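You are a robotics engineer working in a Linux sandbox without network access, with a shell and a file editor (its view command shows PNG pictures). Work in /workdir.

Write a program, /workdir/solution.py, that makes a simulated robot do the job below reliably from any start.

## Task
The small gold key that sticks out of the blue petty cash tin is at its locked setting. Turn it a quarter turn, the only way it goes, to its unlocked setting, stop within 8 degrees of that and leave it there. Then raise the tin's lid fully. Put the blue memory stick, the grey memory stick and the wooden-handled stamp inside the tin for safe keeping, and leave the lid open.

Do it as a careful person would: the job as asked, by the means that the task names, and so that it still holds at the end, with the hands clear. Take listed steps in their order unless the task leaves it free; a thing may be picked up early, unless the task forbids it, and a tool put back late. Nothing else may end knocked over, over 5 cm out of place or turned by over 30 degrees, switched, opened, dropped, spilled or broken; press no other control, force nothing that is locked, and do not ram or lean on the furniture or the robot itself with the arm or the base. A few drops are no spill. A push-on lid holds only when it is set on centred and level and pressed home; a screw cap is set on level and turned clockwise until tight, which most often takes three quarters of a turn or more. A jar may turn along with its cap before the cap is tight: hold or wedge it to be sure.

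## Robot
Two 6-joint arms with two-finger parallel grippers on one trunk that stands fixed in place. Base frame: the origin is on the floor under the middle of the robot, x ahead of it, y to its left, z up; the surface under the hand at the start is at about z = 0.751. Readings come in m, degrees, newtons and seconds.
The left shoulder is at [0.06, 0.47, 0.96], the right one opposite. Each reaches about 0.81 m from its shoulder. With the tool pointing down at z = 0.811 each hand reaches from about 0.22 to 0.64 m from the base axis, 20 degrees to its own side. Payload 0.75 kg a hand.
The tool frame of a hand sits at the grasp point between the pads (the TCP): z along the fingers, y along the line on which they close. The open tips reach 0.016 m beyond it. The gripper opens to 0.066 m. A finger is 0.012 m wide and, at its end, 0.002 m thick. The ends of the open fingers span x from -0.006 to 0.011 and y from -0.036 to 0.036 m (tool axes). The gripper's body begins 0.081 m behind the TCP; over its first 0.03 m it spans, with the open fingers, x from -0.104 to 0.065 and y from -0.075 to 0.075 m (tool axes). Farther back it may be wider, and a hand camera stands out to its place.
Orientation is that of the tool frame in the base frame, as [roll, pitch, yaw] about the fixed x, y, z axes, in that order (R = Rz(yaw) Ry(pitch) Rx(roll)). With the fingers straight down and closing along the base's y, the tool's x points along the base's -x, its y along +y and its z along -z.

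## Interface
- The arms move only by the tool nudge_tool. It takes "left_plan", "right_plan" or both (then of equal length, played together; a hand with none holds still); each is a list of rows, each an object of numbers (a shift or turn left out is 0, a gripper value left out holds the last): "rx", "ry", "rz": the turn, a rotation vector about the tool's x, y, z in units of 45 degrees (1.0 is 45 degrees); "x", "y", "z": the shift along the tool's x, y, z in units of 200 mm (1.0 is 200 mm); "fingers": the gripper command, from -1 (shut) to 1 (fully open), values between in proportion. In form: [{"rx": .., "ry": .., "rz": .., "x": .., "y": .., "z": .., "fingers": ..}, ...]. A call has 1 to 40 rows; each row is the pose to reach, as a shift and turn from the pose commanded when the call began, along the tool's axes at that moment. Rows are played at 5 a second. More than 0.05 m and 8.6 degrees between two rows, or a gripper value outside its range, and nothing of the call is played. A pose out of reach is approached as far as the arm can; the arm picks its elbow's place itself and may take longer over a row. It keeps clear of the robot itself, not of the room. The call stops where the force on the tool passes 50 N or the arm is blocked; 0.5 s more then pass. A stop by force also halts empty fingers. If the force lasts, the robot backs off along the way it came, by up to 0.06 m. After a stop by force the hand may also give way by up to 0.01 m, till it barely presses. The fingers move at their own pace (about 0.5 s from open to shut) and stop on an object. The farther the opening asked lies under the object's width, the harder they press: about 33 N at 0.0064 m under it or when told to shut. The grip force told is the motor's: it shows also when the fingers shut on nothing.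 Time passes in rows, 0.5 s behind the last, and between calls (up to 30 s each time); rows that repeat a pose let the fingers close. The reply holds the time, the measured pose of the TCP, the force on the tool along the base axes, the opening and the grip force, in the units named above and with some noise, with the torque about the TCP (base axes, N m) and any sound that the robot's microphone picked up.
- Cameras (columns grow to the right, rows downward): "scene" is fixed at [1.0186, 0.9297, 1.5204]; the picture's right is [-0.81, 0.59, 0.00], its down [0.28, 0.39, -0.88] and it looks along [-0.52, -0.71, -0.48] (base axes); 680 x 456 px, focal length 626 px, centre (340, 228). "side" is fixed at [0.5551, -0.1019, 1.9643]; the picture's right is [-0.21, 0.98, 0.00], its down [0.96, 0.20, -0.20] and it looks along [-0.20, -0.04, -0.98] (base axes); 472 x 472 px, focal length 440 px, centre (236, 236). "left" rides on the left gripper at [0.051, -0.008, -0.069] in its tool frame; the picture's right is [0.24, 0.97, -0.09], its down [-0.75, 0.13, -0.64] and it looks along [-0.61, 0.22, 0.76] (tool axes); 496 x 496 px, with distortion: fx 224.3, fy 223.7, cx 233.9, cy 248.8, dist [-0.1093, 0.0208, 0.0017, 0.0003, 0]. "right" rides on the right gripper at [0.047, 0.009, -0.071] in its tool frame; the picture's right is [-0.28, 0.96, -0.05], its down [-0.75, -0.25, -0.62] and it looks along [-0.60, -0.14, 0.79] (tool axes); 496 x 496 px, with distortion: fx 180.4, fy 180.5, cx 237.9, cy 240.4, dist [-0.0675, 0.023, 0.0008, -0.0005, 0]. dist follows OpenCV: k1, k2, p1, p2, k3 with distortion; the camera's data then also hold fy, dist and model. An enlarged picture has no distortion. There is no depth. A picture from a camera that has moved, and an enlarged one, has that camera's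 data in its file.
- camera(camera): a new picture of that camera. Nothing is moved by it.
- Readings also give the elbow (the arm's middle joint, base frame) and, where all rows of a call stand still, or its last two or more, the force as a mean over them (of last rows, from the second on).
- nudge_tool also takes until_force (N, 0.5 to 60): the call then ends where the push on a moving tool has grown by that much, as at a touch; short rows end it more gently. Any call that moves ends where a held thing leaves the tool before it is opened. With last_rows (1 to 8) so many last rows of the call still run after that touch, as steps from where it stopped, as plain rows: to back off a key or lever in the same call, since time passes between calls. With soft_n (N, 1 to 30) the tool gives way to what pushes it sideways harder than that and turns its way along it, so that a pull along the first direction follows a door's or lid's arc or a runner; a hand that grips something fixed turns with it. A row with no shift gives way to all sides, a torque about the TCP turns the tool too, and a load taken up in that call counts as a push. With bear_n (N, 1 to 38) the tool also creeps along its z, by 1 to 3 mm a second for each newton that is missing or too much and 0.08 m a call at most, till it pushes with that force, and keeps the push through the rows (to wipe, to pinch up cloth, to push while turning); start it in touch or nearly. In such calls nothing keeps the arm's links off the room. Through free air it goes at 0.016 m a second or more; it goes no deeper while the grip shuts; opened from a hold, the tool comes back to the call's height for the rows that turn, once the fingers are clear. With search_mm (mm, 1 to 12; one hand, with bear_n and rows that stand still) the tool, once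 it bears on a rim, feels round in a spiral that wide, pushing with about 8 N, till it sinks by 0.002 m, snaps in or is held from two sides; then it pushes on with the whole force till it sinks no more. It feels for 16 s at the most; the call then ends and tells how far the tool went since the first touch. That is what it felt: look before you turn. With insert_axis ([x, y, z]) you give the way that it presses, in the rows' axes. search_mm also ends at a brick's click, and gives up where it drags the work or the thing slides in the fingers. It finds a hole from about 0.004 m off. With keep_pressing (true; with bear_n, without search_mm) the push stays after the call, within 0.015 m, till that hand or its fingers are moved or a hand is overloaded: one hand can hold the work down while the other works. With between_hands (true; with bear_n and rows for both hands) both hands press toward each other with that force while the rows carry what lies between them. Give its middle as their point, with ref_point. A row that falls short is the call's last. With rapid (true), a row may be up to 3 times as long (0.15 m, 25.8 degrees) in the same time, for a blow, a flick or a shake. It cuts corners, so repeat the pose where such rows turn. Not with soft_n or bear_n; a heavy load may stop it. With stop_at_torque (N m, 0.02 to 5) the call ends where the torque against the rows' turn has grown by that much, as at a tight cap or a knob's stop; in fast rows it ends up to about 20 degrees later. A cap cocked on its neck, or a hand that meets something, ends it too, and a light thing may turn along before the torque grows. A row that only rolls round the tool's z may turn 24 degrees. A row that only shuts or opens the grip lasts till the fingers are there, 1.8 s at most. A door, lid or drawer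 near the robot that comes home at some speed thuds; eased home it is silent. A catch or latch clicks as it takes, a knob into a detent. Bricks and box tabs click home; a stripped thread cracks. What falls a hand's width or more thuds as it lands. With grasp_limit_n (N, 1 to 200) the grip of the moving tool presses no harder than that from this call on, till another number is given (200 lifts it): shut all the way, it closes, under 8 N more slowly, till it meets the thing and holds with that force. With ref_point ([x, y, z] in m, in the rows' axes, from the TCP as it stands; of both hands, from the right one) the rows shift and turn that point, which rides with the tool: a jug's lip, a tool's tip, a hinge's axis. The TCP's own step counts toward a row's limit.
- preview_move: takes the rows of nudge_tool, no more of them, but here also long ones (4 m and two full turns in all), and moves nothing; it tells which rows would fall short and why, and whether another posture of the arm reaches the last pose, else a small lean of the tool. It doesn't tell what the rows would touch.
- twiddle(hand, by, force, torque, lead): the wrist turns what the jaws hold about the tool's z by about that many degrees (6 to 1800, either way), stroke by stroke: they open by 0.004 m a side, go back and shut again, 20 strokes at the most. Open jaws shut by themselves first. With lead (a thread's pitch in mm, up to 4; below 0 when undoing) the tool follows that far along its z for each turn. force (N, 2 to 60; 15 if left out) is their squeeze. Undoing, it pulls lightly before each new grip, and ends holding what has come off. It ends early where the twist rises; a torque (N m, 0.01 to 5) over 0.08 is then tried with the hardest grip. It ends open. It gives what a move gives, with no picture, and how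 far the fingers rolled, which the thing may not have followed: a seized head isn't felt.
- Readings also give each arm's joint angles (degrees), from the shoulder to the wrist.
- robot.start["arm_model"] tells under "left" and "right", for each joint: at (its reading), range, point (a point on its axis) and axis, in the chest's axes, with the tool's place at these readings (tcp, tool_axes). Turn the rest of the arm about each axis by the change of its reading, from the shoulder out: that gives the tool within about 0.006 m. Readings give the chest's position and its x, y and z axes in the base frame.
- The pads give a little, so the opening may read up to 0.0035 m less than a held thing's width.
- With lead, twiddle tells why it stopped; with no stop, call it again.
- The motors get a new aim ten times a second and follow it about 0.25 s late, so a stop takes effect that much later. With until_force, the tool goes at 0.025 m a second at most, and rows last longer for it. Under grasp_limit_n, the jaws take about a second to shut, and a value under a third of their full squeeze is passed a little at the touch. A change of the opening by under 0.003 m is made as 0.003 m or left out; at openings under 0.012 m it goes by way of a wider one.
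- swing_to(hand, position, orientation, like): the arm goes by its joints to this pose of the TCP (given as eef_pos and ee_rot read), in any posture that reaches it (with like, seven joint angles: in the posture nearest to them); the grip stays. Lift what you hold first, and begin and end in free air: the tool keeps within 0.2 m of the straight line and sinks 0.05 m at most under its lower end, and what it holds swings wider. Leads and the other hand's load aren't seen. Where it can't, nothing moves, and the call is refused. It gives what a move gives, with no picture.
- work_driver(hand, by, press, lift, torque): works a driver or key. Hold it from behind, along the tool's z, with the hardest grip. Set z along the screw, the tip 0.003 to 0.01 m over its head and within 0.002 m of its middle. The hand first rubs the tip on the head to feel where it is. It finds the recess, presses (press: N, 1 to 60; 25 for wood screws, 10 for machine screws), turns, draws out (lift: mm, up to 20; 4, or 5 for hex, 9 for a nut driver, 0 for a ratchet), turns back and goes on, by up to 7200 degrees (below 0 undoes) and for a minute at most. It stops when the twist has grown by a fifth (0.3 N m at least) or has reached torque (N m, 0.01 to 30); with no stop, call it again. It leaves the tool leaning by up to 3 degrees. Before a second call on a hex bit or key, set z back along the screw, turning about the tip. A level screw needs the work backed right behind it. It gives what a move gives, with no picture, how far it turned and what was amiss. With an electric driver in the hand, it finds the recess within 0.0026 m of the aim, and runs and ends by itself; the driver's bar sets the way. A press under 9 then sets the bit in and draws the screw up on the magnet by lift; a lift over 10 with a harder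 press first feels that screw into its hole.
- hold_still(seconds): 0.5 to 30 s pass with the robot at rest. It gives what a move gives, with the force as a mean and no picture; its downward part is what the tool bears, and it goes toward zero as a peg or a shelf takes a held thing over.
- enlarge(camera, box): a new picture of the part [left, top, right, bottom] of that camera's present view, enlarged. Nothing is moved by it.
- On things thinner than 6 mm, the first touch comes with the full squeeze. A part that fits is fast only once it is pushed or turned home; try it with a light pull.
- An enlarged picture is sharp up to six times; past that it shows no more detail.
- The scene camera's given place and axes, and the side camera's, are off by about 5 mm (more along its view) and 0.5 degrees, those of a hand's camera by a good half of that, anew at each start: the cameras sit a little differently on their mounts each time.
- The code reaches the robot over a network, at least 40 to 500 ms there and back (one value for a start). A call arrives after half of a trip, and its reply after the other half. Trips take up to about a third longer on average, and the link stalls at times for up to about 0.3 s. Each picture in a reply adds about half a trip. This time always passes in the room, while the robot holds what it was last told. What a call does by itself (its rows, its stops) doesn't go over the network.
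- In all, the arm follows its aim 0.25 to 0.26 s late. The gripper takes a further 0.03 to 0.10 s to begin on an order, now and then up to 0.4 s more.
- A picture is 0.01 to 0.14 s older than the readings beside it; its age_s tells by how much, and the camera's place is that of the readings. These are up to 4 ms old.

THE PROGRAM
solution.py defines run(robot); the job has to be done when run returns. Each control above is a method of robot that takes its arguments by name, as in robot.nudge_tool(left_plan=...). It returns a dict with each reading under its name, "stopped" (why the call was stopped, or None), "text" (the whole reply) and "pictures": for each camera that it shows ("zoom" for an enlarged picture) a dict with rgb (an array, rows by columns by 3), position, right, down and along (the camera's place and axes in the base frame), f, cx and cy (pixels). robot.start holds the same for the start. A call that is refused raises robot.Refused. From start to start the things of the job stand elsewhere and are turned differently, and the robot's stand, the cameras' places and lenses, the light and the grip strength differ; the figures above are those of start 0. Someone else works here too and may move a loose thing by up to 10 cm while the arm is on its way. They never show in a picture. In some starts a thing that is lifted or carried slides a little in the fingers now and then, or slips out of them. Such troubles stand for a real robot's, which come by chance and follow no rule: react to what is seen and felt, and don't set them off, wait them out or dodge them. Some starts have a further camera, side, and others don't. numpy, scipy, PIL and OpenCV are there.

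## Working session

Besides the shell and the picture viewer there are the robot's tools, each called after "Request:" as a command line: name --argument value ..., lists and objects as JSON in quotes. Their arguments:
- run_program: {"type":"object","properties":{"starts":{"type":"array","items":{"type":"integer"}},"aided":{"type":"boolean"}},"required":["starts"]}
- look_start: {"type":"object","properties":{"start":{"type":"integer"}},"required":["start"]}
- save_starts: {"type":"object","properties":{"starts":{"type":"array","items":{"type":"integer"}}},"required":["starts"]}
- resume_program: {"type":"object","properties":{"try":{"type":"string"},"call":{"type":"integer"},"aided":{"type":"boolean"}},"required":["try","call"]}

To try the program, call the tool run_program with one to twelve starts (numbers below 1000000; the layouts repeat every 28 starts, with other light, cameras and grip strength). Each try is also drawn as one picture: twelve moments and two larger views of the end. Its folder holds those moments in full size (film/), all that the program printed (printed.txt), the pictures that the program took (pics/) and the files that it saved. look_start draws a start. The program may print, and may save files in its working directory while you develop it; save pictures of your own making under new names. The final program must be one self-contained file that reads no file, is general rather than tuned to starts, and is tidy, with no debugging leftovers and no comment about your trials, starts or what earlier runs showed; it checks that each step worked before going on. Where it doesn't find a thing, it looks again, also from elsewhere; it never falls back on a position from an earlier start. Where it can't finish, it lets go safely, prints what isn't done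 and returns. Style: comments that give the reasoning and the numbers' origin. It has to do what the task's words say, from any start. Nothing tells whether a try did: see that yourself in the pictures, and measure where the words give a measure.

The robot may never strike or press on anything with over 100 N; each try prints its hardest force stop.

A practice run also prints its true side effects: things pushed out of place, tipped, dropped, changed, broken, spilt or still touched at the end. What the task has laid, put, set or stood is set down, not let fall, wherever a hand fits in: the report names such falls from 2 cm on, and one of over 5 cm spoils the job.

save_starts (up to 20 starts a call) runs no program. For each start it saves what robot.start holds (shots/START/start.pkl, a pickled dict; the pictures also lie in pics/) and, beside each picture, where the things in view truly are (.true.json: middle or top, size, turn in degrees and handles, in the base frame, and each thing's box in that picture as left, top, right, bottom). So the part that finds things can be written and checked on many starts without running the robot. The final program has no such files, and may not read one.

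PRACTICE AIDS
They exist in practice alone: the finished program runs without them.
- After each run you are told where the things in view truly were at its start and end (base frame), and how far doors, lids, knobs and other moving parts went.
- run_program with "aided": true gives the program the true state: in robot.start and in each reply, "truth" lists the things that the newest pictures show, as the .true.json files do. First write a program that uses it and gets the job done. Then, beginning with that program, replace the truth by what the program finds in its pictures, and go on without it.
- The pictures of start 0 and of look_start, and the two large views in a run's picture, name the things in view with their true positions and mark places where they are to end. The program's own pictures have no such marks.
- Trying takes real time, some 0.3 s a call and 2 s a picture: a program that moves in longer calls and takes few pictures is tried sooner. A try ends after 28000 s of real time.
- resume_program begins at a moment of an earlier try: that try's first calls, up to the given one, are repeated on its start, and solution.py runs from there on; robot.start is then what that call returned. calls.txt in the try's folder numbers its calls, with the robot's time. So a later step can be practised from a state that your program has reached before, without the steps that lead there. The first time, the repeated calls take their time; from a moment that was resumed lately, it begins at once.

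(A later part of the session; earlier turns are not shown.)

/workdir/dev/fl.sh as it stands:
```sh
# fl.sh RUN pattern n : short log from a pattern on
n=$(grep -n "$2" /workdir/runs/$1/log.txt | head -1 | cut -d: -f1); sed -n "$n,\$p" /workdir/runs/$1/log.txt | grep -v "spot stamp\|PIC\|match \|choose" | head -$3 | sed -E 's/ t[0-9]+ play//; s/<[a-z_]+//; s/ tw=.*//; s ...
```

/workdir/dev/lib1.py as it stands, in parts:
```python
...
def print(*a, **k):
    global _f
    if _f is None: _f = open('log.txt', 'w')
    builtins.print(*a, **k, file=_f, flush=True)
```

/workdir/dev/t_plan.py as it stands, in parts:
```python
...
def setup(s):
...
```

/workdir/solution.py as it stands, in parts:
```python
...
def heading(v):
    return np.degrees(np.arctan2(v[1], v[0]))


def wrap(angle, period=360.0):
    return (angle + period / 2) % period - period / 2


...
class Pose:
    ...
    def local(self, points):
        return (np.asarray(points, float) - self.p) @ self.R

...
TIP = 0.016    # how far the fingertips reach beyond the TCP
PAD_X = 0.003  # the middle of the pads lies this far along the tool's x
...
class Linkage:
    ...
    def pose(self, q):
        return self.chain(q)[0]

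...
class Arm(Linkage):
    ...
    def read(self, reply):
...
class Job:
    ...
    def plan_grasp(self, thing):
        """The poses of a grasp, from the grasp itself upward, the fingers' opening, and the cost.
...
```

Request:
run_program --starts '[53982,987652,133,132]' --aided true

```text
start 53982: the program ran to its end; ended at 272 s after 148 calls; force stops 0; side effects: none; picture: runs/060_start53982/film.png
truly, at the start (base frame, m): petty cash tin lock middle [0.514, 0.086, 0.887], turned to 0.0 degrees (shut 0.0, open 90.0); petty cash tin lid middle [0.511, 0.015, 0.929], turned to -0.0 degrees (shut 0.0, open 105.0); backup memory stick middle [0.415, 0.162, 0.752], turned 97.0 degrees; archive memory stick middle [0.676, 0.185, 0.752], turned 93.0 degrees; petty cash tin middle [0.511, 0.012, 0.879], turned 178.0 degrees; paid stamp middle [0.294, 0.041, 0.787], turned -96.0 degrees; petty cash key middle [0.514, 0.103, 0.885], turned 178.0 degrees; laptop lid middle [0.534, -0.591, 0.874], turned to 116.3 degrees (shut 0.0, open 116.0)
truly, at the end (base frame, m): petty cash tin lock middle [0.513, 0.084, 0.885], turned to 90.0 degrees (shut 0.0, open 90.0); petty cash tin lid middle [0.507, -0.12, 0.987], turned to 105.0 degrees (shut 0.0, open 105.0); backup memory stick middle [0.526, 0.009, 0.862], turned -119.0 degrees; cash box top [0.51, 0.01, 0.856], turned 179.0 degrees; archive memory stick middle [0.514, -0.026, 0.863], turned 44.0 degrees; petty cash tin middle [0.51, 0.01, 0.879], turned 179.0 degrees; paid stamp middle [0.438, 0.009, 0.898], turned -91.0 degrees; petty cash key middle [0.512, 0.101, 0.885], turned 16.0 degrees; coin middle [0.428, 0.042, 0.858], turned 6.0 degrees; coin middle [0.461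, -0.01, 0.858], turned -165.0 degrees; coin middle [0.505, -0.016, 0.858], turned 148.0 degrees; coin middle [0.549, -0.012, 0.858], turned 101.0 degrees; coin middle [0.581, -0.018, 0.858], turned 54.0 degrees; ream of paper middle [0.521, -0.006, 0.826], turned -176.0 degrees; lid middle [0.837, 0.254, 0.958], turned 116.0 degrees; laptop lid middle [0.534, -0.591, 0.874], turned to 116.3 degrees (shut 0.0, open 116.0)
truly, parts that move: petty cash tin lock turns from 0 (shut) to 90 (open) degrees: 0 at the start, 0 to 90 on the way, 90 at the end; petty cash tin lid turns from 0 (shut) to 105 (open) degrees: -0 at the start, -0 to 105 on the way, 105 at the end; laptop lid turns from 0 (shut) to 116 (open) degrees: 116.3 at the start, 116.3 to 116.3 on the way, 116.3 at the end; calculator divide key slides from 0 (shut) to 2 (open) mm: -0 at the start, -0 to -0 on the way, -0 at the end; calculator power-off key slides from 0 (shut) to 2 (open) mm: -0 at the start, -0 to -0 on the way, -0 at the end

start 987652: the program ran to its end; ended at 382 s after 212 calls; force stops 0; side effects: none; picture: runs/060_start987652/film.png
truly, at the start (base frame, m): petty cash tin lock middle [0.479, 0.048, 0.879], turned to 0.0 degrees (shut 0.0, open 90.0); petty cash tin lid middle [0.475, -0.023, 0.921], turned to -0.0 degrees (shut 0.0, open 105.0); backup memory stick middle [0.37, 0.161, 0.745], turned 85.0 degrees; archive memory stick middle [0.652, 0.122, 0.745], turned 91.0 degrees; petty cash tin middle [0.475, -0.025, 0.871], turned 178.0 degrees; paid stamp middle [0.313, 0.235, 0.78], turned -57.0 degrees; petty cash key middle [0.479, 0.066, 0.877], turned 178.0 degrees; ream of paper middle [0.474, -0.055, 0.819], turned 180.0 degrees
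truly, at the end (base frame, m): petty cash tin lock middle [0.479, 0.046, 0.877], turned to 90.0 degrees (shut 0.0, open 90.0); petty cash tin lid middle [0.469, -0.157, 0.979], turned to 105.0 degrees (shut 0.0, open 105.0); backup memory stick middle [0.472, -0.043, 0.854], turned 65.0 degrees; cash box top [0.475, -0.027, 0.849], turned 178.0 degrees; archive memory stick middle [0.728, 0.061, 0.745], turned 91.0 degrees; petty cash tin middle [0.475, -0.027, 0.871], turned 178.0 degrees; paid stamp middle [0.403, -0.031, 0.89], turned -57.0 degrees; petty cash key middle [0.478, 0.064, 0.877], turned 2.0 degrees; coin middle [0.468, 0.003, 0.85], turned -88.0 degrees; coin middle [0.436, -0.001, 0.85], turned -41.0 degrees; coin middle [0.393, 0.005, 0.85], turned 6.0 degrees; coin middle [0.512, -0.004, 0.85], turned -135.0 degrees; coin middle [0.556, -0.001, 0.85], turned 178.0 degrees; coin middle [0.426, -0.048, 0.85], turned -166.0 degrees; coin middle [0.514, -0.051, 0.85], turned 100.0 degrees; coin middle [0.467, -0.059, 0.85], turned 147.0 degrees
truly, parts that move: petty cash tin lock turns from 0 (shut) to 90 (open) degrees: 0 at the start, 0 to 90 on the way, 90 at the end; petty cash tin lid turns from 0 (shut) to 105 (open) degrees: -0 at the start, -0 to 105 on the way, 105 at the end; calculator power-off key slides from 0 (shut) to 2 (open) mm: -0 at the start, -0 to -0 on the way, -0 at the end; calculator divide key slides from 0 (shut) to 2 (open) mm: -0 at the start, -0 to -0 on the way, -0 at the end; calculator root key slides from 0 (shut) to 2 (open) mm: -0 at the start, -0 to -0 on the way, -0 at the end; calculator times key slides from 0 (shut) to 2 (open) mm: -0 at the start, -0 to -0 on the way, -0 at the end
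Leaving the grey memory stick: it wasn't found.
Not done: setting the grey memory stick down in the tin.

start 133: the program ran to its end; ended at 262 s after 160 calls; force stops 0; side effects: none; picture: runs/060_start133/film.png
truly, at the start (base frame, m): petty cash tin lock middle [0.507, 0.09, 0.883], turned to 0.0 degrees (shut 0.0, open 90.0); petty cash tin lid middle [0.503, 0.019, 0.925], turned to -0.0 degrees (shut 0.0, open 105.0); backup memory stick middle [0.425, 0.208, 0.749], turned 86.0 degrees; archive memory stick middle [0.698, 0.201, 0.749], turned 82.0 degrees; petty cash tin middle [0.503, 0.017, 0.875], turned 177.0 degrees; paid stamp middle [0.302, 0.32, 0.784], turned -98.0 degrees; laptop lid middle [0.444, -0.59, 0.871], turned to 116.3 degrees (shut 0.0, open 116.0); petty cash key middle [0.507, 0.108, 0.882], turned 177.0 degrees
truly, at the end (base frame, m): petty cash tin lock middle [0.507, 0.086, 0.881], turned to 90.0 degrees (shut 0.0, open 90.0); petty cash tin lid middle [0.492, -0.117, 0.983], turned to 105.0 degrees (shut 0.0, open 105.0); backup memory stick middle [0.501, -0.005, 0.858], turned -115.0 degrees; cash box top [0.501, 0.013, 0.853], turned 176.0 degrees; archive memory stick middle [0.568, -0.006, 0.859], turned 66.0 degrees; petty cash tin middle [0.501, 0.013, 0.875], turned 176.0 degrees; paid stamp middle [0.429, 0.015, 0.894], turned -73.0 degrees; petty cash key middle [0.506, 0.103, 0.882], turned 0.0 degrees; coin middle [0.54, 0.035, 0.854], turned -136.0 degrees; coin middle [0.454, -0.006, 0.854], turned -168.0 degrees; coin middle [0.542, -0.013, 0.854], turned 98.0 degrees; laptop lid middle [0.444, -0.59, 0.871], turned to 116.3 degrees (shut 0.0, open 116.0); ream of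 paper middle [0.506, -0.007, 0.823], turned 177.0 degrees; ream of paper middle [0.505, -0.007, 0.771], turned 175.0 degrees; lid middle [0.878, 0.222, 0.955], turned 91.0 degrees
truly, parts that move: petty cash tin lock turns from 0 (shut) to 90 (open) degrees: 0 at the start, 0 to 90 on the way, 90 at the end; petty cash tin lid turns from 0 (shut) to 105 (open) degrees: -0 at the start, -0 to 105 on the way, 105 at the end; laptop lid turns from 0 (shut) to 116 (open) degrees: 116.3 at the start, 116.3 to 116.3 on the way, 116.3 at the end

start 132: the program ran to its end; ended at 278 s after 142 calls; force stops 0; side effects: none; picture: runs/060_start132/film.png
truly, at the start (base frame, m): petty cash tin lock middle [0.531, 0.118, 0.892], turned to 0.0 degrees (shut 0.0, open 90.0); petty cash tin lid middle [0.532, 0.047, 0.934], turned to -0.0 degrees (shut 0.0, open 105.0); backup memory stick middle [0.417, 0.242, 0.758], turned 97.0 degrees; archive memory stick middle [0.664, 0.256, 0.758], turned 96.0 degrees; petty cash tin middle [0.532, 0.045, 0.884], turned -179.0 degrees; paid stamp middle [0.329, 0.313, 0.793], turned 58.0 degrees; petty cash key middle [0.53, 0.136, 0.891], turned -179.0 degrees; laptop lid middle [0.582, -0.543, 0.879], turned to 116.3 degrees (shut 0.0, open 116.0)
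truly, at the end (base frame, m): petty cash tin lock middle [0.533, 0.114, 0.89], turned to 87.7 degrees (shut 0.0, open 90.0); petty cash tin lid middle [0.533, -0.089, 0.992], turned to 105.0 degrees (shut 0.0, open 105.0); backup memory stick middle [0.533, 0.024, 0.867], turned -113.0 degrees; archive memory stick middle [0.613, 0.023, 0.868], turned 68.0 degrees; petty cash tin middle [0.532, 0.041, 0.884], turned -179.0 degrees; paid stamp middle [0.472, 0.055, 0.902], turned 26.0 degrees; petty cash key middle [0.531, 0.132, 0.891], turned 18.0 degrees; lid middle [0.789, 0.366, 0.964], turned 96.0 degrees; ream of paper middle [0.53, 0.04, 0.832], turned -173.0 degrees; ream of paper middle [0.53, 0.04, 0.78], turned -174.0 degrees; water bottle middle [0.789, 0.366, 0.86], turned 96.0 degrees; laptop lid middle [0.582, -0.543, 0.879], turned to 116.3 degrees (shut 0.0, open 116.0); pen pot middle [0.776, 0.154, 0.806], turned -151.0 degrees
truly, parts that move: petty cash tin lock turns from 0 (shut) to 90 (open) degrees: 0 at the start, 0 to 90 on the way, 87.7 at the end; petty cash tin lid turns from 0 (shut) to 105 (open) degrees: -0 at the start, -0 to 105 on the way, 105 at the end; laptop lid turns from 0 (shut) to 116 (open) degrees: 116.3 at the start, 116.3 to 116.3 on the way, 116.3 at the end; calculator equals key slides from 0 (shut) to 2 (open) mm: -0 at the start, -0 to -0 on the way, -0 at the end
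```

```bash
cd /workdir && for s in 53982 987652 133 132; do echo == $s; sh dev/fl.sh 060_start$s "FAR\|HARNESS" 200 | grep "FAR\|HARNESS\|FAILURE\|!!\|grasp grey\|grip (0,)\|spot grey True\|place cost" | head -16 | sed -E 's/ open .034.*//; s/ z0 .[0-9]+//g; s/ p=.*//; s/ z\[.*//; s/spot grey True//' | cut -c1-110; done
```

```text
== 53982
FAR .745
grasp grey cost 2.2
 [.738 .168 .751] yaw 166 sc [.9] TRUE [.731 .159 .752] yaw 74.0
grasp grey cost 23.9
 [.738 .168 .751] yaw 166 sc [.82] TRUE [.731 .159 .752] yaw 74.0
c108 grip (0,) w=.011
place cost 5.6 [-.012 -.018 .042]
 [ .526 -.021 .857] yaw 135 sc [.96] TRUE [ .514 -.026 .863] yaw 44.0 tilt 95
c129 grip (0,) w=.0279
place cost .0 [-.073 -.003 .065]
== 987652
HARNESS it has moved
grasp grey cost 37.5
 [.725 .065 .745] yaw -179 sc [.78] TRUE [.728 .061 .745] yaw 91.0
grasp grey cost 201.6
FAILURE Failure the hand can't get at it
 [.729 .054 .746] yaw -178 sc [.86] TRUE [.728 .061 .745] yaw 91.0
 [.729 .054 .746] yaw -178 sc [] TRUE [.728 .061 .745] yaw 91.0
grasp grey cost 195.4
FAILURE Failure the hand can't get at it
 [.728 .054 .746] yaw -178 sc [.88] TRUE [.728 .061 .745] yaw 91.0
 [.728 .054 .746] yaw -178 sc [] TRUE [.728 .061 .745] yaw 91.0
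grasp grey cost 195.2
FAILURE Failure the hand can't get at it
 [.728 .054 .746] yaw -179 sc [] TRUE [.728 .061 .745] yaw 91.0
grasp grey cost 195.1
FAILURE Failure the hand can't get at it
== 133
FAR .76
grasp grey cost 1.1
 [.752 .188 .745] yaw 168 sc [.92] TRUE [.75 .179 .749] yaw 78.0
grasp grey cost 3.5
 [.696 .198 .745] yaw -12 sc [.76] TRUE [.685 .193 .749] yaw 78.0
FAILURE Failure it has moved
 [.687 .201 .745] yaw 168 sc [.86] TRUE [.685 .193 .749] yaw 78.0
 [.687 .201 .745] yaw 168 sc [] TRUE [.685 .193 .749] yaw 78.0
grasp grey cost .5
 [.698 .198 .745] yaw -11 sc [.97] TRUE [.685 .193 .749] yaw 78.0
grasp grey cost .4
 [.686 .2 .745] yaw 169 sc [.92] TRUE [.685 .193 .749] yaw 78.0
c119 grip (0,) w=.0169
place cost 1.6 [ .065 -.019 .026]
 [ .577 -.003 .851] yaw 157 sc [.91] TRUE [ .568 -.006 .859] yaw 66.0 tilt 88
c141 grip (0,) w=.0276
== 132
FAR .745
grasp grey cost .4
 [.753 .225 .758] yaw 173 sc [.76] TRUE [.756 .222 .758] yaw 8.0
grasp grey cost 12.1
 [.765 .223 .758] yaw -8 sc [.91] TRUE [.756 .222 .758] yaw 8.0
grasp grey cost 13.3
 [.752 .225 .758] yaw 172 sc [.82] TRUE [.756 .222 .758] yaw 8.0
c100 grip (0,) w=.0172
place cost 3.0 [ .067 -.011 .031]
 [.615 .024 .862] yaw 157 sc [.86, .86] TRUE [.613 .023 .868] yaw 68.0 tilt 92
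c121 grip (0,) w=.0278
place cost .9 [-.055 .014 .067]
```

```bash
cd /workdir && cat > dev/t_cmp.py <<'EOF'
exec(open('/workdir/dev/t_plan.py').read().split("def describe")[0])
def one(s):
    j=setup(s); j.belief.x[11]=105; o=f"{s}:"
    for th in j.things[:2]:
        poses,c,op=j.plan_grasp(th); g=poses[0]
        o+=f" c{c:.0f} x{th.pose.local(g([PAD_X,0,TIP]))[0]*1000:.0f} y{wrap(heading(g.R[:,1])-heading(th.pose.R[:,0])-90,180):.0f} p{np.degrees(np.arccos(-g.R[2,2])):.0f}"
        th.pose=None
    return o
if __name__=='__main__': print(' | '.join(Pool(2).map(one,range(28))))
EOF
OMP_NUM_THREADS=1 python dev/t_cmp.py; diff -r dev/src_bak9 src; cat src/*.py > solution.py; awk 'length>120 {print FNR": "length}' solution.py; python -c "import solution"; grep -c "hooks\|_far_away\|pickle" solution.py
```

```text
0: c0 x1 y0 p25 c0 x1 y0 p30 | 1: c0 x1 y0 p20 c1 x1 y0 p40 | 2: c0 x1 y0 p25 c0 x1 y0 p30 | 3: c1 x2 y0 p16 c0 x1 y0 p35 | 4: c2 x2 y0 p16 c0 x1 y0 p25 | 5: c3 x2 y0 p16 c2 x3 y0 p28 | 6: c0 x1 y0 p20 c0 x1 y0 p30 | 7: c3 x3 y-7 p40 c0 x1 y0 p25 | 8: c1 x1 y0 p10 c3 x3 y-7 p32 | 9: c5 x2 y0 p19 c1 x2 y0 p26 | 10: c4 x2 y7 p26 c1 x2 y0 p31 | 11: c2 x1 y0 p40 c1 x1 y0 p40 | 12: c2 x3 y0 p20 c1 x2 y0 p16 | 13: c3 x1 y0 p35 c0 x1 y0 p35 | 14: c0 x1 y0 p25 c1 x2 y0 p26 | 15: c1 x2 y0 p26 c1 x2 y0 p31 | 16: c3 x2 y0 p19 c2 x3 y0 p28 | 17: c2 x1 y-7 p20 c2 x3 y0 p40 | 18: c2 x2 y-7 p16 c9 x5 y-14 p46 | 19: c4 x5 y0 p46 c2 x2 y-7 p31 | 20: c0 x1 y0 p25 c0 x1 y0 p25 | 21: c0 x1 y0 p25 c1 x1 y0 p40 | 22: c4 x1 y0 p40 c1 x2 y0 p31 | 23: c2 x2 y0 p8 c3 x2 y0 p16 | 24: c13 x6 y-90 p35 c12 x3 y-21 p32 | 25: c2 x2 y-7 p26 c2 x2 y-7 p26 | 26: c5 x1 y0 p28 c2 x2 y-7 p31 | 27: c2 x2 y0 p12 c0 x1 y0 p25
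diff -r dev/src_bak9/30_arm.py src/30_arm.py
133a134,137
>     def reaches(self, pose):
>         """A pose up to 2 degrees beyond a limit is still met within about a centimetre."""
>         return self.room(self.solve([pose])) > -2
> 
diff -r dev/src_bak9/50_things.py src/50_things.py
98c98,99
<         Where there is no room to hold it across, it just fits between the fingers end to end.
---
>         Where its middle is out of reach, the last 11 mm of the case or the plug will do. Where there
>         is no room to hold it across, it just fits between the fingers end to end.
101,102c102,104
<         return ([((off / 7) ** 2, self.pose([0.002, 0, 0.004]), along + side + off, 0.018, (0, 6, -6, 12, -12))
<                  for side in (90, -90) for off in (0, 7, -7, 14, -14)]
---
>         return ([(cost + (off / 7) ** 2, self.pose([x, 0, 0.004]), along + side + off, 0.018, range(-lean, lean + 1, 6))
>                  for cost, x, lean in ((0, 0.002, 12), (5, 0.01, 6), (5, -0.01, 6), (18, 0.024, 6))
>                  for side in (90, -90) for off in range(-28, 29, 7)]
137c139,141
<                 yield self.examine(near, guess, drawing)
---
>                 score, pose = self.examine(near, guess, drawing)
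>                 if possible(pose.p):
>                     yield score, pose
diff -r dev/src_bak9/60_job.py src/60_job.py
422c422
<         arm.move(*itertools.takewhile(lambda pose: arm.room(arm.solve([pose])) > -2, arc))
---
>         arm.move(*itertools.takewhile(arm.reaches, arc))
461,462c461,463
<             """Free and in sight; without its label, a stick can't be told from lower than 35 degrees."""
<             clear = (eye - places)[..., 2] > 0.57 * thing.tumbled * np.linalg.norm(eye - places, axis=-1)
---
>             """Free and in sight; without its label, a stick is told only from close by or from over 35 degrees."""
>             far = np.linalg.norm(eye - places, axis=-1)
>             clear = (far < 0.16) | ((eye - places)[..., 2] > 0.57 * thing.tumbled * far)
540a542
>         Beyond 50 degrees its camera would touch the desk.
558c560
<                        for pitch in range(-20, 46, 5) for lean in leans for drift in (0, 0.3)]
---
>                        for pitch in range(-20, 51, 5) for lean in leans for drift in (0, 0.3)]
565,566c567,568
<     def touch_down(self, pose):
<         """Lower the hand in small steps to about a pose, till it stops following. Tells whether it did.
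---
>     def touch_down(self, pose, press):
>         """Lower the hand in small steps to about a pose, till it lags by press. Tells whether it did.
568c570,571
<         Friction alone holds it back by up to 3 mm. The arm is so soft that 3 mm more is a few newtons.
---
>         Friction alone holds it back by up to 3 mm, and by a step more where a joint sticks.
>         The arm is so soft that each step of 3 mm is a few newtons.
571,574c574,578
<         for above in np.arange(0.005, -0.016, -0.003):
<             self.arm.move(pose.shifted(UP * above), speed=0.04)
<             lag = self.arm.now.p[2] - pose.p[2] - above
<             if lag > max(slack, 0) + 0.003:
---
>         steps = (pose.shifted(UP * above) for above in np.arange(0.005, -0.012 - press, -0.003))
>         for step in itertools.takewhile(self.arm.reaches, steps):
>             self.arm.move(step, speed=0.04)
>             lag = self.arm.now.p[2] - step.p[2]
>             if lag > max(slack, 0) + press:
584c588
<             if cost > 1.5 * TOUCH:
---
>             if cost > 2 * TOUCH:
603c607
<         elif self.touch_down(grasp):
---
>         elif self.touch_down(grasp, 0.006):  # 3 mm too high, leaning fingers shut over a stick
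649c653
<         self.touch_down(pose.shifted(UP * 0.002))
---
>         self.touch_down(pose.shifted(UP * 0.002), 0.003)
0
```

```bash
cd /workdir && cat src/*.py | cmp - solution.py && echo "hook-free" && cp -r src dev/src_bak10
```

```text
hook-free
```

Request:
run_program --starts '[28024,70018,140008,210019,280004,350027,420000,490001,560003,630009,700013,770016]' --aided false

```text
start 28024: the program ran to its end; ended at 229 s after 119 calls; force stops 0; side effects: none; picture: runs/061_start28024/film.png
truly, at the start (base frame, m): petty cash tin lock middle [0.492, 0.072, 0.885], turned to 0.0 degrees (shut 0.0, open 90.0); petty cash tin lid middle [0.492, 0.001, 0.927], turned to -0.0 degrees (shut 0.0, open 105.0); backup memory stick middle [0.405, 0.133, 0.75], turned 95.0 degrees; archive memory stick middle [0.657, 0.14, 0.75], turned 95.0 degrees; petty cash tin middle [0.492, -0.001, 0.877], turned -180.0 degrees; paid stamp middle [0.295, 0.083, 0.785], turned 79.0 degrees; petty cash key middle [0.492, 0.09, 0.883], turned -180.0 degrees; laptop lid middle [0.489, -0.631, 0.872], turned to 116.3 degrees (shut 0.0, open 116.0)
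truly, at the end (base frame, m): petty cash tin lock middle [0.491, 0.067, 0.883], turned to 86.0 degrees (shut 0.0, open 90.0); petty cash tin lid middle [0.491, -0.137, 0.985], turned to 105.0 degrees (shut 0.0, open 105.0); backup memory stick middle [0.494, -0.021, 0.86], turned 62.0 degrees; cash box top [0.49, -0.007, 0.854], turned -180.0 degrees; archive memory stick middle [0.54, -0.011, 0.859], turned 70.0 degrees; petty cash tin middle [0.49, -0.007, 0.877], turned -180.0 degrees; paid stamp middle [0.418, -0.009, 0.895], turned 61.0 degrees; petty cash key middle [0.489, 0.084, 0.883], turned 7.0 degrees; coin middle [0.482, 0.023, 0.855], turned -86.0 degrees; coin middle [0.45, 0.018, 0.855], turned -39.0 degrees; coin middle [0.406, 0.023, 0.855], turned 8.0 degrees; coin middle [0.526, 0.018, 0.855], turned -133.0 degrees; coin middle [0.57, 0.024, 0.855], turned -180.0 degrees; coin middle [0.442, -0.029, 0.855], turned -164.0 degrees; lid middle [0.775, 0.245, 0.956], turned 145.0 degrees; coin middle [0.532, -0.033, 0.855], turned 95.0 degrees
truly, parts that move: petty cash tin lock turns from 0 (shut) to 90 (open) degrees: 0 at the start, 0 to 90 on the way, 86 at the end; petty cash tin lid turns from 0 (shut) to 105 (open) degrees: -0 at the start, -0 to 105 on the way, 105 at the end; laptop lid turns from 0 (shut) to 116 (open) degrees: 116.3 at the start, 116.3 to 116.3 on the way, 116.3 at the end

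start 70018: the program ran to its end; ended at 241 s after 160 calls; force stops 0; side effects: none; picture: runs/061_start70018/film.png
truly, at the start (base frame, m): petty cash tin lock middle [0.525, -0.349, 0.894], turned to 0.0 degrees (shut 0.0, open 90.0); petty cash tin lid middle [0.52, -0.42, 0.936], turned to -0.0 degrees (shut 0.0, open 105.0); backup memory stick middle [0.447, -0.249, 0.759], turned 85.0 degrees; archive memory stick middle [0.697, -0.294, 0.759], turned 89.0 degrees; petty cash tin middle [0.52, -0.422, 0.886], turned 176.0 degrees; paid stamp middle [0.371, -0.281, 0.794], turned -124.0 degrees; petty cash key middle [0.526, -0.331, 0.892], turned 176.0 degrees
truly, at the end (base frame, m): petty cash tin lock middle [0.526, -0.372, 0.892], turned to 90.0 degrees (shut 0.0, open 90.0); petty cash tin lid middle [0.532, -0.575, 0.994], turned to 105.0 degrees (shut 0.0, open 105.0); backup memory stick middle [0.527, -0.444, 0.867], turned -86.0 degrees; cash box top [0.528, -0.445, 0.863], turned -178.0 degrees; archive memory stick middle [0.61, -0.434, 0.867], turned 117.0 degrees; petty cash tin middle [0.528, -0.445, 0.886], turned -178.0 degrees; paid stamp middle [0.463, -0.446, 0.904], turned -111.0 degrees; petty cash key middle [0.524, -0.354, 0.892], turned 10.0 degrees; coin middle [0.442, -0.418, 0.864], turned 10.0 degrees; coin middle [0.518, -0.414, 0.864], turned -84.0 degrees; coin middle [0.488, -0.421, 0.864], turned -37.0 degrees; coin middle [0.563, -0.419, 0.864], turned -131.0 degrees; coin middle [0.603, -0.409, 0.864], turned -178.0 degrees; coin middle [0.48, -0.469, 0.864], turned -162.0 degrees; coin middle [0.525, -0.476, 0.864], turned 151.0 degrees; coin middle [0.568, -0.466, 0.864], turned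 104.0 degrees
truly, parts that move: petty cash tin lock turns from 0 (shut) to 90 (open) degrees: 0 at the start, 0 to 90 on the way, 90 at the end; petty cash tin lid turns from 0 (shut) to 105 (open) degrees: -0 at the start, -0 to 105 on the way, 105 at the end

start 140008: the program ran to its end; ended at 208 s after 146 calls; force stops 0; side effects: none; picture: runs/061_start140008/film.png
truly, at the start (base frame, m): petty cash tin lock middle [0.479, 0.048, 0.879], turned to 0.0 degrees (shut 0.0, open 90.0); petty cash tin lid middle [0.475, -0.023, 0.921], turned to -0.0 degrees (shut 0.0, open 105.0); backup memory stick middle [0.37, 0.161, 0.745], turned 85.0 degrees; archive memory stick middle [0.652, 0.122, 0.745], turned 91.0 degrees; petty cash tin middle [0.475, -0.025, 0.871], turned 178.0 degrees; paid stamp middle [0.313, 0.235, 0.78], turned -57.0 degrees; petty cash key middle [0.479, 0.066, 0.877], turned 178.0 degrees; laptop lid middle [0.44, -0.64, 0.866], turned to 116.3 degrees (shut 0.0, open 116.0)
truly, at the end (base frame, m): petty cash tin lock middle [0.479, 0.046, 0.877], turned to 90.0 degrees (shut 0.0, open 90.0); petty cash tin lid middle [0.469, -0.157, 0.979], turned to 105.0 degrees (shut 0.0, open 105.0); backup memory stick middle [0.475, -0.041, 0.855], turned 40.0 degrees; archive memory stick middle [0.526, -0.033, 0.854], turned 66.0 degrees; petty cash tin middle [0.474, -0.027, 0.871], turned 178.0 degrees; paid stamp middle [0.402, -0.021, 0.89], turned -115.0 degrees; petty cash key middle [0.478, 0.064, 0.877], turned 22.0 degrees; coin middle [0.425, -0.047, 0.85], turned -166.0 degrees; ream of paper middle [0.474, -0.055, 0.819], turned 180.0 degrees; laptop lid middle [0.44, -0.64,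 0.866], turned to 116.3 degrees (shut 0.0, open 116.0); ream of paper middle [0.474, -0.055, 0.767], turned 178.0 degrees; lid middle [0.835, 0.216, 0.951], turned 88.0 degrees
truly, parts that move: petty cash tin lock turns from 0 (shut) to 90 (open) degrees: 0 at the start, 0 to 90 on the way, 90 at the end; petty cash tin lid turns from 0 (shut) to 105 (open) degrees: -0 at the start, -0 to 105 on the way, 105 at the end; laptop lid turns from 0 (shut) to 116 (open) degrees: 116.3 at the start, 116.3 to 116.3 on the way, 116.3 at the end; calculator memory minus key slides from 0 (shut) to 2 (open) mm: -0 at the start, -0 to -0 on the way, -0 at the end

start 210019: the program ran to its end; ended at 210 s after 120 calls; force stops 0; side effects: none; picture: runs/061_start210019/film.png
truly, at the start (base frame, m): petty cash tin lock middle [0.486, 0.067, 0.884], turned to 0.0 degrees (shut 0.0, open 90.0); petty cash tin lid middle [0.473, -0.003, 0.925], turned to -0.0 degrees (shut 0.0, open 105.0); backup memory stick middle [0.344, 0.163, 0.749], turned 85.0 degrees; archive memory stick middle [0.654, 0.128, 0.749], turned 85.0 degrees; petty cash tin middle [0.472, -0.005, 0.876], turned 170.0 degrees; paid stamp middle [0.33, 0.229, 0.784], turned -82.0 degrees; petty cash key middle [0.488, 0.084, 0.882], turned 170.0 degrees; ream of paper middle [0.453, -0.052, 0.823], turned 176.0 degrees; ream of paper middle [0.446, -0.048, 0.771], turned 175.0 degrees
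truly, at the end (base frame, m): petty cash tin lock middle [0.486, 0.064, 0.881], turned to 90.0 degrees (shut 0.0, open 90.0); petty cash tin lid middle [0.449, -0.136, 0.983], turned to 105.0 degrees (shut 0.0, open 105.0); backup memory stick middle [0.47, -0.025, 0.859], turned -143.0 degrees; cash box top [0.472, -0.008, 0.853], turned 170.0 degrees; archive memory stick middle [0.527, -0.048, 0.859], turned 44.0 degrees; petty cash tin middle [0.472, -0.008, 0.876], turned 170.0 degrees; paid stamp middle [0.397, 0.006, 0.894], turned -63.0 degrees; petty cash key middle [0.487, 0.081, 0.882], turned 163.0 degrees; coin middle [0.469, 0.023, 0.854], turned -96.0 degrees; coin middle [0.394, 0.036, 0.854], turned -2.0 degrees; coin middle [0.512, 0.01, 0.854], turned -143.0 degrees; coin middle [0.556, 0.007, 0.854], turned 170.0 degrees; lid middle [0.783, 0.159, 0.955], turned 138.0 degrees; coin middle [0.42, -0.022, 0.854], turned -174.0 degrees; coin middle [0.464, -0.036, 0.854], turned 139.0 degrees; coin middle [0.388, -0.021, 0.854], turned -127.0 degrees
truly, parts that move: petty cash tin lock turns from 0 (shut) to 90 (open) degrees: 0 at the start, 0 to 90 on the way, 90 at the end; petty cash tin lid turns from 0 (shut) to 105 (open) degrees: -0 at the start, -0 to 105 on the way, 105 at the end; calculator memory plus key slides from 0 (shut) to 2 (open) mm: -0 at the start, -0 to -0 on the way, -0 at the end

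start 280004: the program ran to its end; ended at 206 s after 123 calls; force stops 0; side effects: none; picture: runs/061_start280004/film.png
truly, at the start (base frame, m): petty cash tin lock middle [0.492, 0.186, 0.887], turned to 0.0 degrees (shut 0.0, open 90.0); petty cash tin lid middle [0.541, 0.134, 0.929], turned to -0.0 degrees (shut 0.0, open 105.0); backup memory stick middle [0.377, 0.2, 0.752], turned 135.0 degrees; archive memory stick middle [0.574, 0.389, 0.752], turned 127.0 degrees; petty cash tin middle [0.543, 0.132, 0.879], turned -136.0 degrees; paid stamp middle [0.313, 0.13, 0.787], turned 101.0 degrees; petty cash key middle [0.48, 0.198, 0.885], turned -136.0 degrees
truly, at the end (base frame, m): petty cash tin lock middle [0.501, 0.178, 0.885], turned to 90.0 degrees (shut 0.0, open 90.0); petty cash tin lid middle [0.642, 0.031, 0.987], turned to 105.0 degrees (shut 0.0, open 105.0); backup memory stick middle [0.54, 0.11, 0.862], turned -126.0 degrees; archive memory stick middle [0.561, 0.132, 0.862], turned 54.0 degrees; petty cash tin middle [0.551, 0.124, 0.879], turned -136.0 degrees; paid stamp middle [0.501, 0.07, 0.898], turned 115.0 degrees; petty cash key middle [0.487, 0.19, 0.885], turned -164.0 degrees; coin middle [0.532, 0.075, 0.858], turned -120.0 degrees; coin middle [0.568, 0.101, 0.858], turned -167.0 degrees; coin middle [0.595, 0.137, 0.858], turned 146.0 degrees; coin middle [0.621, 0.156, 0.858], turned 99.0 degrees; ream of paper middle [0.583, 0.12, 0.826], turned -138.0 degrees; ream of paper middle [0.583, 0.12, 0.774], turned -140.0 degrees; lid middle [0.637, 0.546, 0.958], turned 90.0 degrees
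truly, parts that move: petty cash tin lock turns from 0 (shut) to 90 (open) degrees: 0 at the start, 0 to 90 on the way, 90 at the end; petty cash tin lid turns from 0 (shut) to 105 (open) degrees: -0 at the start, -0 to 105 on the way, 105 at the end; calculator equals key slides from 0 (shut) to 2 (open) mm: -0 at the start, -0 to -0 on the way, -0 at the end

start 350027: the program ran to its end; ended at 197 s after 114 calls; force stops 0; side effects: none; picture: runs/061_start350027/film.png
truly, at the start (base frame, m): petty cash tin lock middle [0.486, -0.541, 0.897], turned to 0.0 degrees (shut 0.0, open 90.0); petty cash tin lid middle [0.486, -0.612, 0.939], turned to -0.0 degrees (shut 0.0, open 105.0); backup memory stick middle [0.421, -0.445, 0.763], turned 88.0 degrees; archive memory stick middle [0.665, -0.432, 0.763], turned 91.0 degrees; petty cash tin middle [0.486, -0.615, 0.889], turned 180.0 degrees; paid stamp middle [0.327, -0.388, 0.798], turned 83.0 degrees; petty cash key middle [0.486, -0.524, 0.896], turned 180.0 degrees
truly, at the end (base frame, m): petty cash tin lock middle [0.487, -0.545, 0.895], turned to 90.0 degrees (shut 0.0, open 90.0); petty cash tin lid middle [0.486, -0.749, 0.997], turned to 105.0 degrees (shut 0.0, open 105.0); backup memory stick middle [0.49, -0.634, 0.873], turned 75.0 degrees; cash box top [0.486, -0.619, 0.867], turned -180.0 degrees; archive memory stick middle [0.534, -0.617, 0.873], turned 70.0 degrees; petty cash tin middle [0.486, -0.619, 0.889], turned -180.0 degrees; paid stamp middle [0.415, -0.621, 0.908], turned 94.0 degrees; petty cash key middle [0.485, -0.528, 0.896], turned 177.0 degrees; coin middle [0.478, -0.589, 0.868], turned -86.0 degrees; coin middle [0.446, -0.594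, 0.868], turned -39.0 degrees; coin middle [0.402, -0.589, 0.868], turned 8.0 degrees; coin middle [0.524, -0.594, 0.868], turned -133.0 degrees; coin middle [0.566, -0.588, 0.868], turned -180.0 degrees; coin middle [0.438, -0.641, 0.868], turned -164.0 degrees; coin middle [0.484, -0.647, 0.868], turned 149.0 degrees; coin middle [0.525, -0.642, 0.868], turned 102.0 degrees
truly, parts that move: petty cash tin lock turns from 0 (shut) to 90 (open) degrees: 0 at the start, 0 to 90 on the way, 90 at the end; petty cash tin lid turns from 0 (shut) to 105 (open) degrees: -0 at the start, -0 to 105 on the way, 105 at the end; calculator equals key slides from 0 (shut) to 2 (open) mm: -0 at the start, -0 to -0 on the way, -0 at the end

start 420000: the program ran to its end; ended at 183 s after 129 calls; force stops 0; side effects: none; picture: runs/061_start420000/film.png
truly, at the start (base frame, m): petty cash tin lock middle [0.529, 0.09, 0.889], turned to 0.0 degrees (shut 0.0, open 90.0); petty cash tin lid middle [0.535, 0.02, 0.931], turned to -0.0 degrees (shut 0.0, open 105.0); backup memory stick middle [0.429, 0.224, 0.755], turned 93.0 degrees; archive memory stick middle [0.678, 0.212, 0.755], turned 91.0 degrees; petty cash tin middle [0.535, 0.017, 0.881], turned -174.0 degrees; paid stamp middle [0.303, 0.22, 0.79], turned 86.0 degrees; laptop lid middle [0.553, -0.583, 0.876], turned to 116.3 degrees (shut 0.0, open 116.0); petty cash key middle [0.527, 0.108, 0.888], turned -174.0 degrees
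truly, at the end (base frame, m): petty cash tin lock middle [0.529, 0.083, 0.887], turned to 90.0 degrees (shut 0.0, open 90.0); petty cash tin lid middle [0.549, -0.12, 0.989], turned to 105.0 degrees (shut 0.0, open 105.0); backup memory stick middle [0.558, -0.008, 0.864], turned 69.0 degrees; cash box top [0.535, 0.01, 0.859], turned -174.0 degrees; archive memory stick middle [0.524, -0.024, 0.864], turned 46.0 degrees; petty cash tin middle [0.535, 0.01, 0.881], turned -174.0 degrees; paid stamp middle [0.462, 0.0, 0.9], turned 71.0 degrees; petty cash key middle [0.526, 0.1, 0.888], turned 17.0 degrees; coin middle [0.577, -0.008, 0.86], turned 108.0 degrees; coin middle [0.544, -0.026, 0.86], turned 155.0 degrees; ream of paper middle [0.533, 0.002, 0.829], turned -175.0 degrees; coin middle [0.609, -0.009, 0.86], turned 61.0 degrees; lid middle [0.819, 0.279, 0.961], turned 144.0 degrees; ream of paper middle [0.533, 0.002, 0.777], turned -177.0 degrees; laptop lid middle [0.553, -0.583, 0.876], turned to 116.3 degrees (shut 0.0, open 116.0); water bottle middle [0.819, 0.279, 0.857], turned 144.0 degrees
truly, parts that move: petty cash tin lock turns from 0 (shut) to 90 (open) degrees: 0 at the start, 0 to 90 on the way, 90 at the end; petty cash tin lid turns from 0 (shut) to 105 (open) degrees: -0 at the start, -0 to 105 on the way, 105 at the end; laptop lid turns from 0 (shut) to 116 (open) degrees: 116.3 at the start, 116.3 to 116.3 on the way, 116.3 at the end

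start 490001: the program ran to its end; ended at 162 s after 113 calls; force stops 0; side effects: none; picture: runs/061_start490001/film.png
truly, at the start (base frame, m): petty cash tin lock middle [0.512, 0.062, 0.89], turned to 0.0 degrees (shut 0.0, open 90.0); petty cash tin lid middle [0.515, -0.009, 0.931], turned to -0.0 degrees (shut 0.0, open 105.0); backup memory stick middle [0.41, 0.175, 0.755], turned 91.0 degrees; archive memory stick middle [0.685, 0.189, 0.755], turned 92.0 degrees; petty cash tin middle [0.516, -0.011, 0.882], turned -177.0 degrees; paid stamp middle [0.331, 0.243, 0.79], turned -130.0 degrees; petty cash key middle [0.51, 0.08, 0.888], turned -177.0 degrees; laptop lid middle [0.508, -0.612, 0.877], turned to 116.3 degrees (shut 0.0, open 116.0)
truly, at the end (base frame, m): petty cash tin lock middle [0.512, 0.06, 0.887], turned to 90.0 degrees (shut 0.0, open 90.0); petty cash tin lid middle [0.523, -0.143, 0.989], turned to 105.0 degrees (shut 0.0, open 105.0); backup memory stick middle [0.52, 0.001, 0.864], turned -176.0 degrees; archive memory stick middle [0.504, -0.05, 0.865], turned 43.0 degrees; petty cash tin middle [0.515, -0.013, 0.882], turned -176.0 degrees; paid stamp middle [0.438, -0.02, 0.9], turned -87.0 degrees; petty cash key middle [0.509, 0.077, 0.888], turned 9.0 degrees; ream of paper middle [0.525, -0.026, 0.829], turned -179.0 degrees; laptop lid middle [0.508, -0.612, 0.877], turned to 116.3 degrees (shut 0.0, open 116.0); ream of paper middle [0.525, -0.026, 0.777], turned 179.0 degrees; lid middle [0.841, 0.251, 0.961], turned 66.0 degrees; water bottle middle [0.841, 0.251, 0.858], turned 66.0 degrees
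truly, parts that move: petty cash tin lock turns from 0 (shut) to 90 (open) degrees: 0 at the start, 0 to 90 on the way, 90 at the end; petty cash tin lid turns from 0 (shut) to 105 (open) degrees: -0 at the start, -0 to 105 on the way, 105 at the end; laptop lid turns from 0 (shut) to 116 (open) degrees: 116.3 at the start, 116.3 to 116.3 on the way, 116.3 at the end

start 560003: the program ran to its end; ended at 204 s after 126 calls; force stops 0; side effects: none; picture: runs/061_start560003/film.png
truly, at the start (base frame, m): petty cash tin lock middle [0.49, 0.058, 0.883], turned to 0.0 degrees (shut 0.0, open 90.0); petty cash tin lid middle [0.483, -0.013, 0.925], turned to -0.0 degrees (shut 0.0, open 105.0); backup memory stick middle [0.396, 0.155, 0.748], turned 82.0 degrees; cash box top [0.483, -0.015, 0.852], turned 175.0 degrees; archive memory stick middle [0.671, 0.159, 0.748], turned 83.0 degrees; petty cash tin middle [0.483, -0.015, 0.875], turned 175.0 degrees; paid stamp middle [0.282, 0.218, 0.783], turned 108.0 degrees; laptop lid middle [0.463, -0.632, 0.87], turned to 116.3 degrees (shut 0.0, open 116.0); petty cash key middle [0.49, 0.076, 0.881], turned 175.0 degrees
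truly, at the end (base frame, m): petty cash tin lock middle [0.491, 0.054, 0.881], turned to 90.0 degrees (shut 0.0, open 90.0); petty cash tin lid middle [0.47, -0.149, 0.983], turned to 105.0 degrees (shut 0.0, open 105.0); backup memory stick middle [0.5, -0.022, 0.857], turned -121.0 degrees; cash box top [0.482, -0.019, 0.852], turned 175.0 degrees; archive memory stick middle [0.481, -0.051, 0.859], turned 41.0 degrees; petty cash tin middle [0.482, -0.019, 0.875], turned 175.0 degrees; paid stamp middle [0.41, -0.014, 0.894], turned 70.0 degrees; petty cash key middle [0.491, 0.072, 0.881], turned 1.0 degrees; coin middle [0.521, -0.045, 0.853], turned 97.0 degrees; coin middle [0.552, -0.053, 0.853], turned 50.0 degrees; lid middle [0.808, 0.222, 0.954], turned 83.0 degrees; ream of paper middle [0.493, -0.047, 0.822], turned -180.0 degrees; laptop lid middle [0.463, -0.632, 0.87], turned to 116.3 degrees (shut 0.0, open 116.0); ream of paper middle [0.493, -0.047, 0.77], turned 178.0 degrees; water bottle middle [0.808, 0.222, 0.851], turned 83.0 degrees
truly, parts that move: petty cash tin lock turns from 0 (shut) to 90 (open) degrees: 0 at the start, 0 to 90 on the way, 90 at the end; petty cash tin lid turns from 0 (shut) to 105 (open) degrees: -0 at the start, -0 to 105 on the way, 105 at the end; laptop lid turns from 0 (shut) to 116 (open) degrees: 116.3 at the start, 116.3 to 116.3 on the way, 116.3 at the end

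start 630009: the program ran to its end; ended at 164 s after 114 calls; force stops 0; side effects: none; picture: runs/061_start630009/film.png
truly, at the start (base frame, m): petty cash tin lock middle [0.438, 0.062, 0.881], turned to 0.0 degrees (shut 0.0, open 90.0); petty cash tin lid middle [0.442, -0.009, 0.923], turned to -0.0 degrees (shut 0.0, open 105.0); backup memory stick middle [0.355, 0.141, 0.746], turned 93.0 degrees; archive memory stick middle [0.606, 0.174, 0.746], turned 92.0 degrees; petty cash tin middle [0.442, -0.011, 0.873], turned -177.0 degrees; paid stamp middle [0.304, 0.214, 0.781], turned 108.0 degrees; petty cash key middle [0.437, 0.08, 0.879], turned -177.0 degrees; laptop lid middle [0.496, -0.616, 0.868], turned to 116.3 degrees (shut 0.0, open 116.0); ream of paper middle [0.457, -0.032, 0.82], turned -173.0 degrees
truly, at the end (base frame, m): petty cash tin lock middle [0.437, 0.055, 0.879], turned to 90.0 degrees (shut 0.0, open 90.0); petty cash tin lid middle [0.447, -0.148, 0.981], turned to 105.0 degrees (shut 0.0, open 105.0); backup memory stick middle [0.428, -0.022, 0.856], turned -145.0 degrees; archive memory stick middle [0.491, -0.036, 0.856], turned 61.0 degrees; petty cash tin middle [0.44, -0.018, 0.873], turned -177.0 degrees; paid stamp middle [0.366, -0.012, 0.891], turned 66.0 degrees; petty cash key middle [0.434, 0.073, 0.879], turned 12.0 degrees; ream of paper middle [0.457, -0.032, 0.82], turned -173.0 degrees; laptop lid middle [0.496, -0.616, 0.868], turned to 116.3 degrees (shut 0.0, open 116.0); lid middle [0.751, 0.247, 0.952], turned 115.0 degrees; ream of paper middle [0.457, -0.032, 0.768], turned -175.0 degrees; water bottle middle [0.751, 0.247, 0.849], turned 115.0 degrees
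truly, parts that move: petty cash tin lock turns from 0 (shut) to 90 (open) degrees: 0 at the start, 0 to 90 on the way, 90 at the end; petty cash tin lid turns from 0 (shut) to 105 (open) degrees: -0 at the start, -0 to 105 on the way, 105 at the end; laptop lid turns from 0 (shut) to 116 (open) degrees: 116.3 at the start, 116.3 to 116.3 on the way, 116.3 at the end; calculator divide key slides from 0 (shut) to 2 (open) mm: -0 at the start, -0 to -0 on the way, -0 at the end

start 700013: the program ran to its end; ended at 204 s after 121 calls; force stops 0; side effects: none; picture: runs/061_start700013/film.png
truly, at the start (base frame, m): petty cash tin lock middle [0.41, -0.001, 0.89], turned to 0.0 degrees (shut 0.0, open 90.0); petty cash tin lid middle [0.404, -0.072, 0.932], turned to -0.0 degrees (shut 0.0, open 105.0); backup memory stick middle [0.318, 0.102, 0.756], turned 84.0 degrees; archive memory stick middle [0.629, 0.105, 0.756], turned 88.0 degrees; petty cash tin middle [0.404, -0.074, 0.882], turned 176.0 degrees; paid stamp middle [0.317, 0.167, 0.791], turned 91.0 degrees; petty cash key middle [0.411, 0.017, 0.889], turned 176.0 degrees; laptop lid middle [0.408, -0.683, 0.877], turned to 116.3 degrees (shut 0.0, open 116.0); ream of paper middle [0.433, -0.098, 0.83], turned -180.0 degrees
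truly, at the end (base frame, m): petty cash tin lock middle [0.409, -0.004, 0.888], turned to 90.0 degrees (shut 0.0, open 90.0); petty cash tin lid middle [0.393, -0.207, 0.99], turned to 105.0 degrees (shut 0.0, open 105.0); backup memory stick middle [0.406, -0.081, 0.865], turned -145.0 degrees; cash box top [0.402, -0.077, 0.86], turned 176.0 degrees; archive memory stick middle [0.384, -0.111, 0.866], turned 32.0 degrees; petty cash tin middle [0.402, -0.077, 0.882], turned 176.0 degrees; paid stamp middle [0.327, -0.09, 0.901], turned 103.0 degrees; petty cash key middle [0.408, 0.014, 0.889], turned 0.0 degrees; coin middle [0.364, -0.049, 0.861], turned -43.0 degrees; coin middle [0.44, -0.054, 0.861], turned -137.0 degrees; coin middle [0.353, -0.096, 0.861], turned -168.0 degrees; coin middle [0.398, -0.106, 0.861], turned 146.0 degrees; coin middle [0.44, -0.102, 0.861], turned 98.0 degrees; coin middle [0.472, -0.109, 0.861], turned 51.0 degrees; ream of paper middle [0.433, -0.098, 0.83], turned -179.0 degrees; laptop lid middle [0.408, -0.683, 0.877], turned to 116.3 degrees (shut 0.0, open 116.0)
truly, parts that move: petty cash tin lock turns from 0 (shut) to 90 (open) degrees: 0 at the start, 0 to 90 on the way, 90 at the end; petty cash tin lid turns from 0 (shut) to 105 (open) degrees: -0 at the start, -0 to 105 on the way, 105 at the end; laptop lid turns from 0 (shut) to 116 (open) degrees: 116.3 at the start, 116.3 to 116.3 on the way, 116.3 at the end

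start 770016: the program ran to its end; ended at 241 s after 136 calls; force stops 0; side effects: none; picture: runs/061_start770016/film.png
truly, at the start (base frame, m): petty cash tin lock middle [0.483, 0.082, 0.888], turned to 0.0 degrees (shut 0.0, open 90.0); petty cash tin lid middle [0.488, 0.011, 0.93], turned to -0.0 degrees (shut 0.0, open 105.0); backup memory stick middle [0.406, 0.17, 0.753], turned 94.0 degrees; archive memory stick middle [0.649, 0.183, 0.753], turned 95.0 degrees; petty cash tin middle [0.488, 0.009, 0.88], turned -176.0 degrees; paid stamp middle [0.311, 0.247, 0.788], turned -73.0 degrees; petty cash key middle [0.481, 0.1, 0.886], turned -176.0 degrees; laptop lid middle [0.519, -0.597, 0.875], turned to 116.3 degrees (shut 0.0, open 116.0); ream of paper middle [0.503, -0.011, 0.827], turned -176.0 degrees
truly, at the end (base frame, m): petty cash tin lock middle [0.485, 0.075, 0.886], turned to 90.0 degrees (shut 0.0, open 90.0); petty cash tin lid middle [0.495, -0.128, 0.988], turned to 105.0 degrees (shut 0.0, open 105.0); backup memory stick middle [0.491, -0.012, 0.864], turned -117.0 degrees; archive memory stick middle [0.536, 0.001, 0.863], turned 65.0 degrees; petty cash tin middle [0.487, 0.001, 0.88], turned -177.0 degrees; paid stamp middle [0.414, -0.004, 0.899], turned -111.0 degrees; petty cash key middle [0.482, 0.093, 0.886], turned 4.0 degrees; coin middle [0.441, -0.022, 0.859], turned -160.0 degrees; coin middle [0.529, -0.017, 0.859], turned 105.0 degrees; ream of paper middle [0.503, -0.011, 0.827], turned -176.0 degrees; laptop lid middle [0.519, -0.597, 0.875], turned to 116.3 degrees (shut 0.0, open 116.0); lid middle [0.814, 0.255, 0.959], turned 121.0 degrees; ream of paper middle [0.503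, -0.011, 0.775], turned -178.0 degrees; water bottle middle [0.814, 0.255, 0.856], turned 121.0 degrees
truly, parts that move: petty cash tin lock turns from 0 (shut) to 90 (open) degrees: 0 at the start, 0 to 90 on the way, 90 at the end; petty cash tin lid turns from 0 (shut) to 105 (open) degrees: -0 at the start, -0 to 105 on the way, 105 at the end; laptop lid turns from 0 (shut) to 116 (open) degrees: 116.3 at the start, 116.3 to 116.3 on the way, 116.3 at the end; calculator divide key slides from 0 (shut) to 2 (open) mm: -0 at the start, -0 to -0 on the way, -0 at the end; calculator power-off key slides from 0 (shut) to 2 (open) mm: -0 at the start, -0 to -0 on the way, -0 at the end
```

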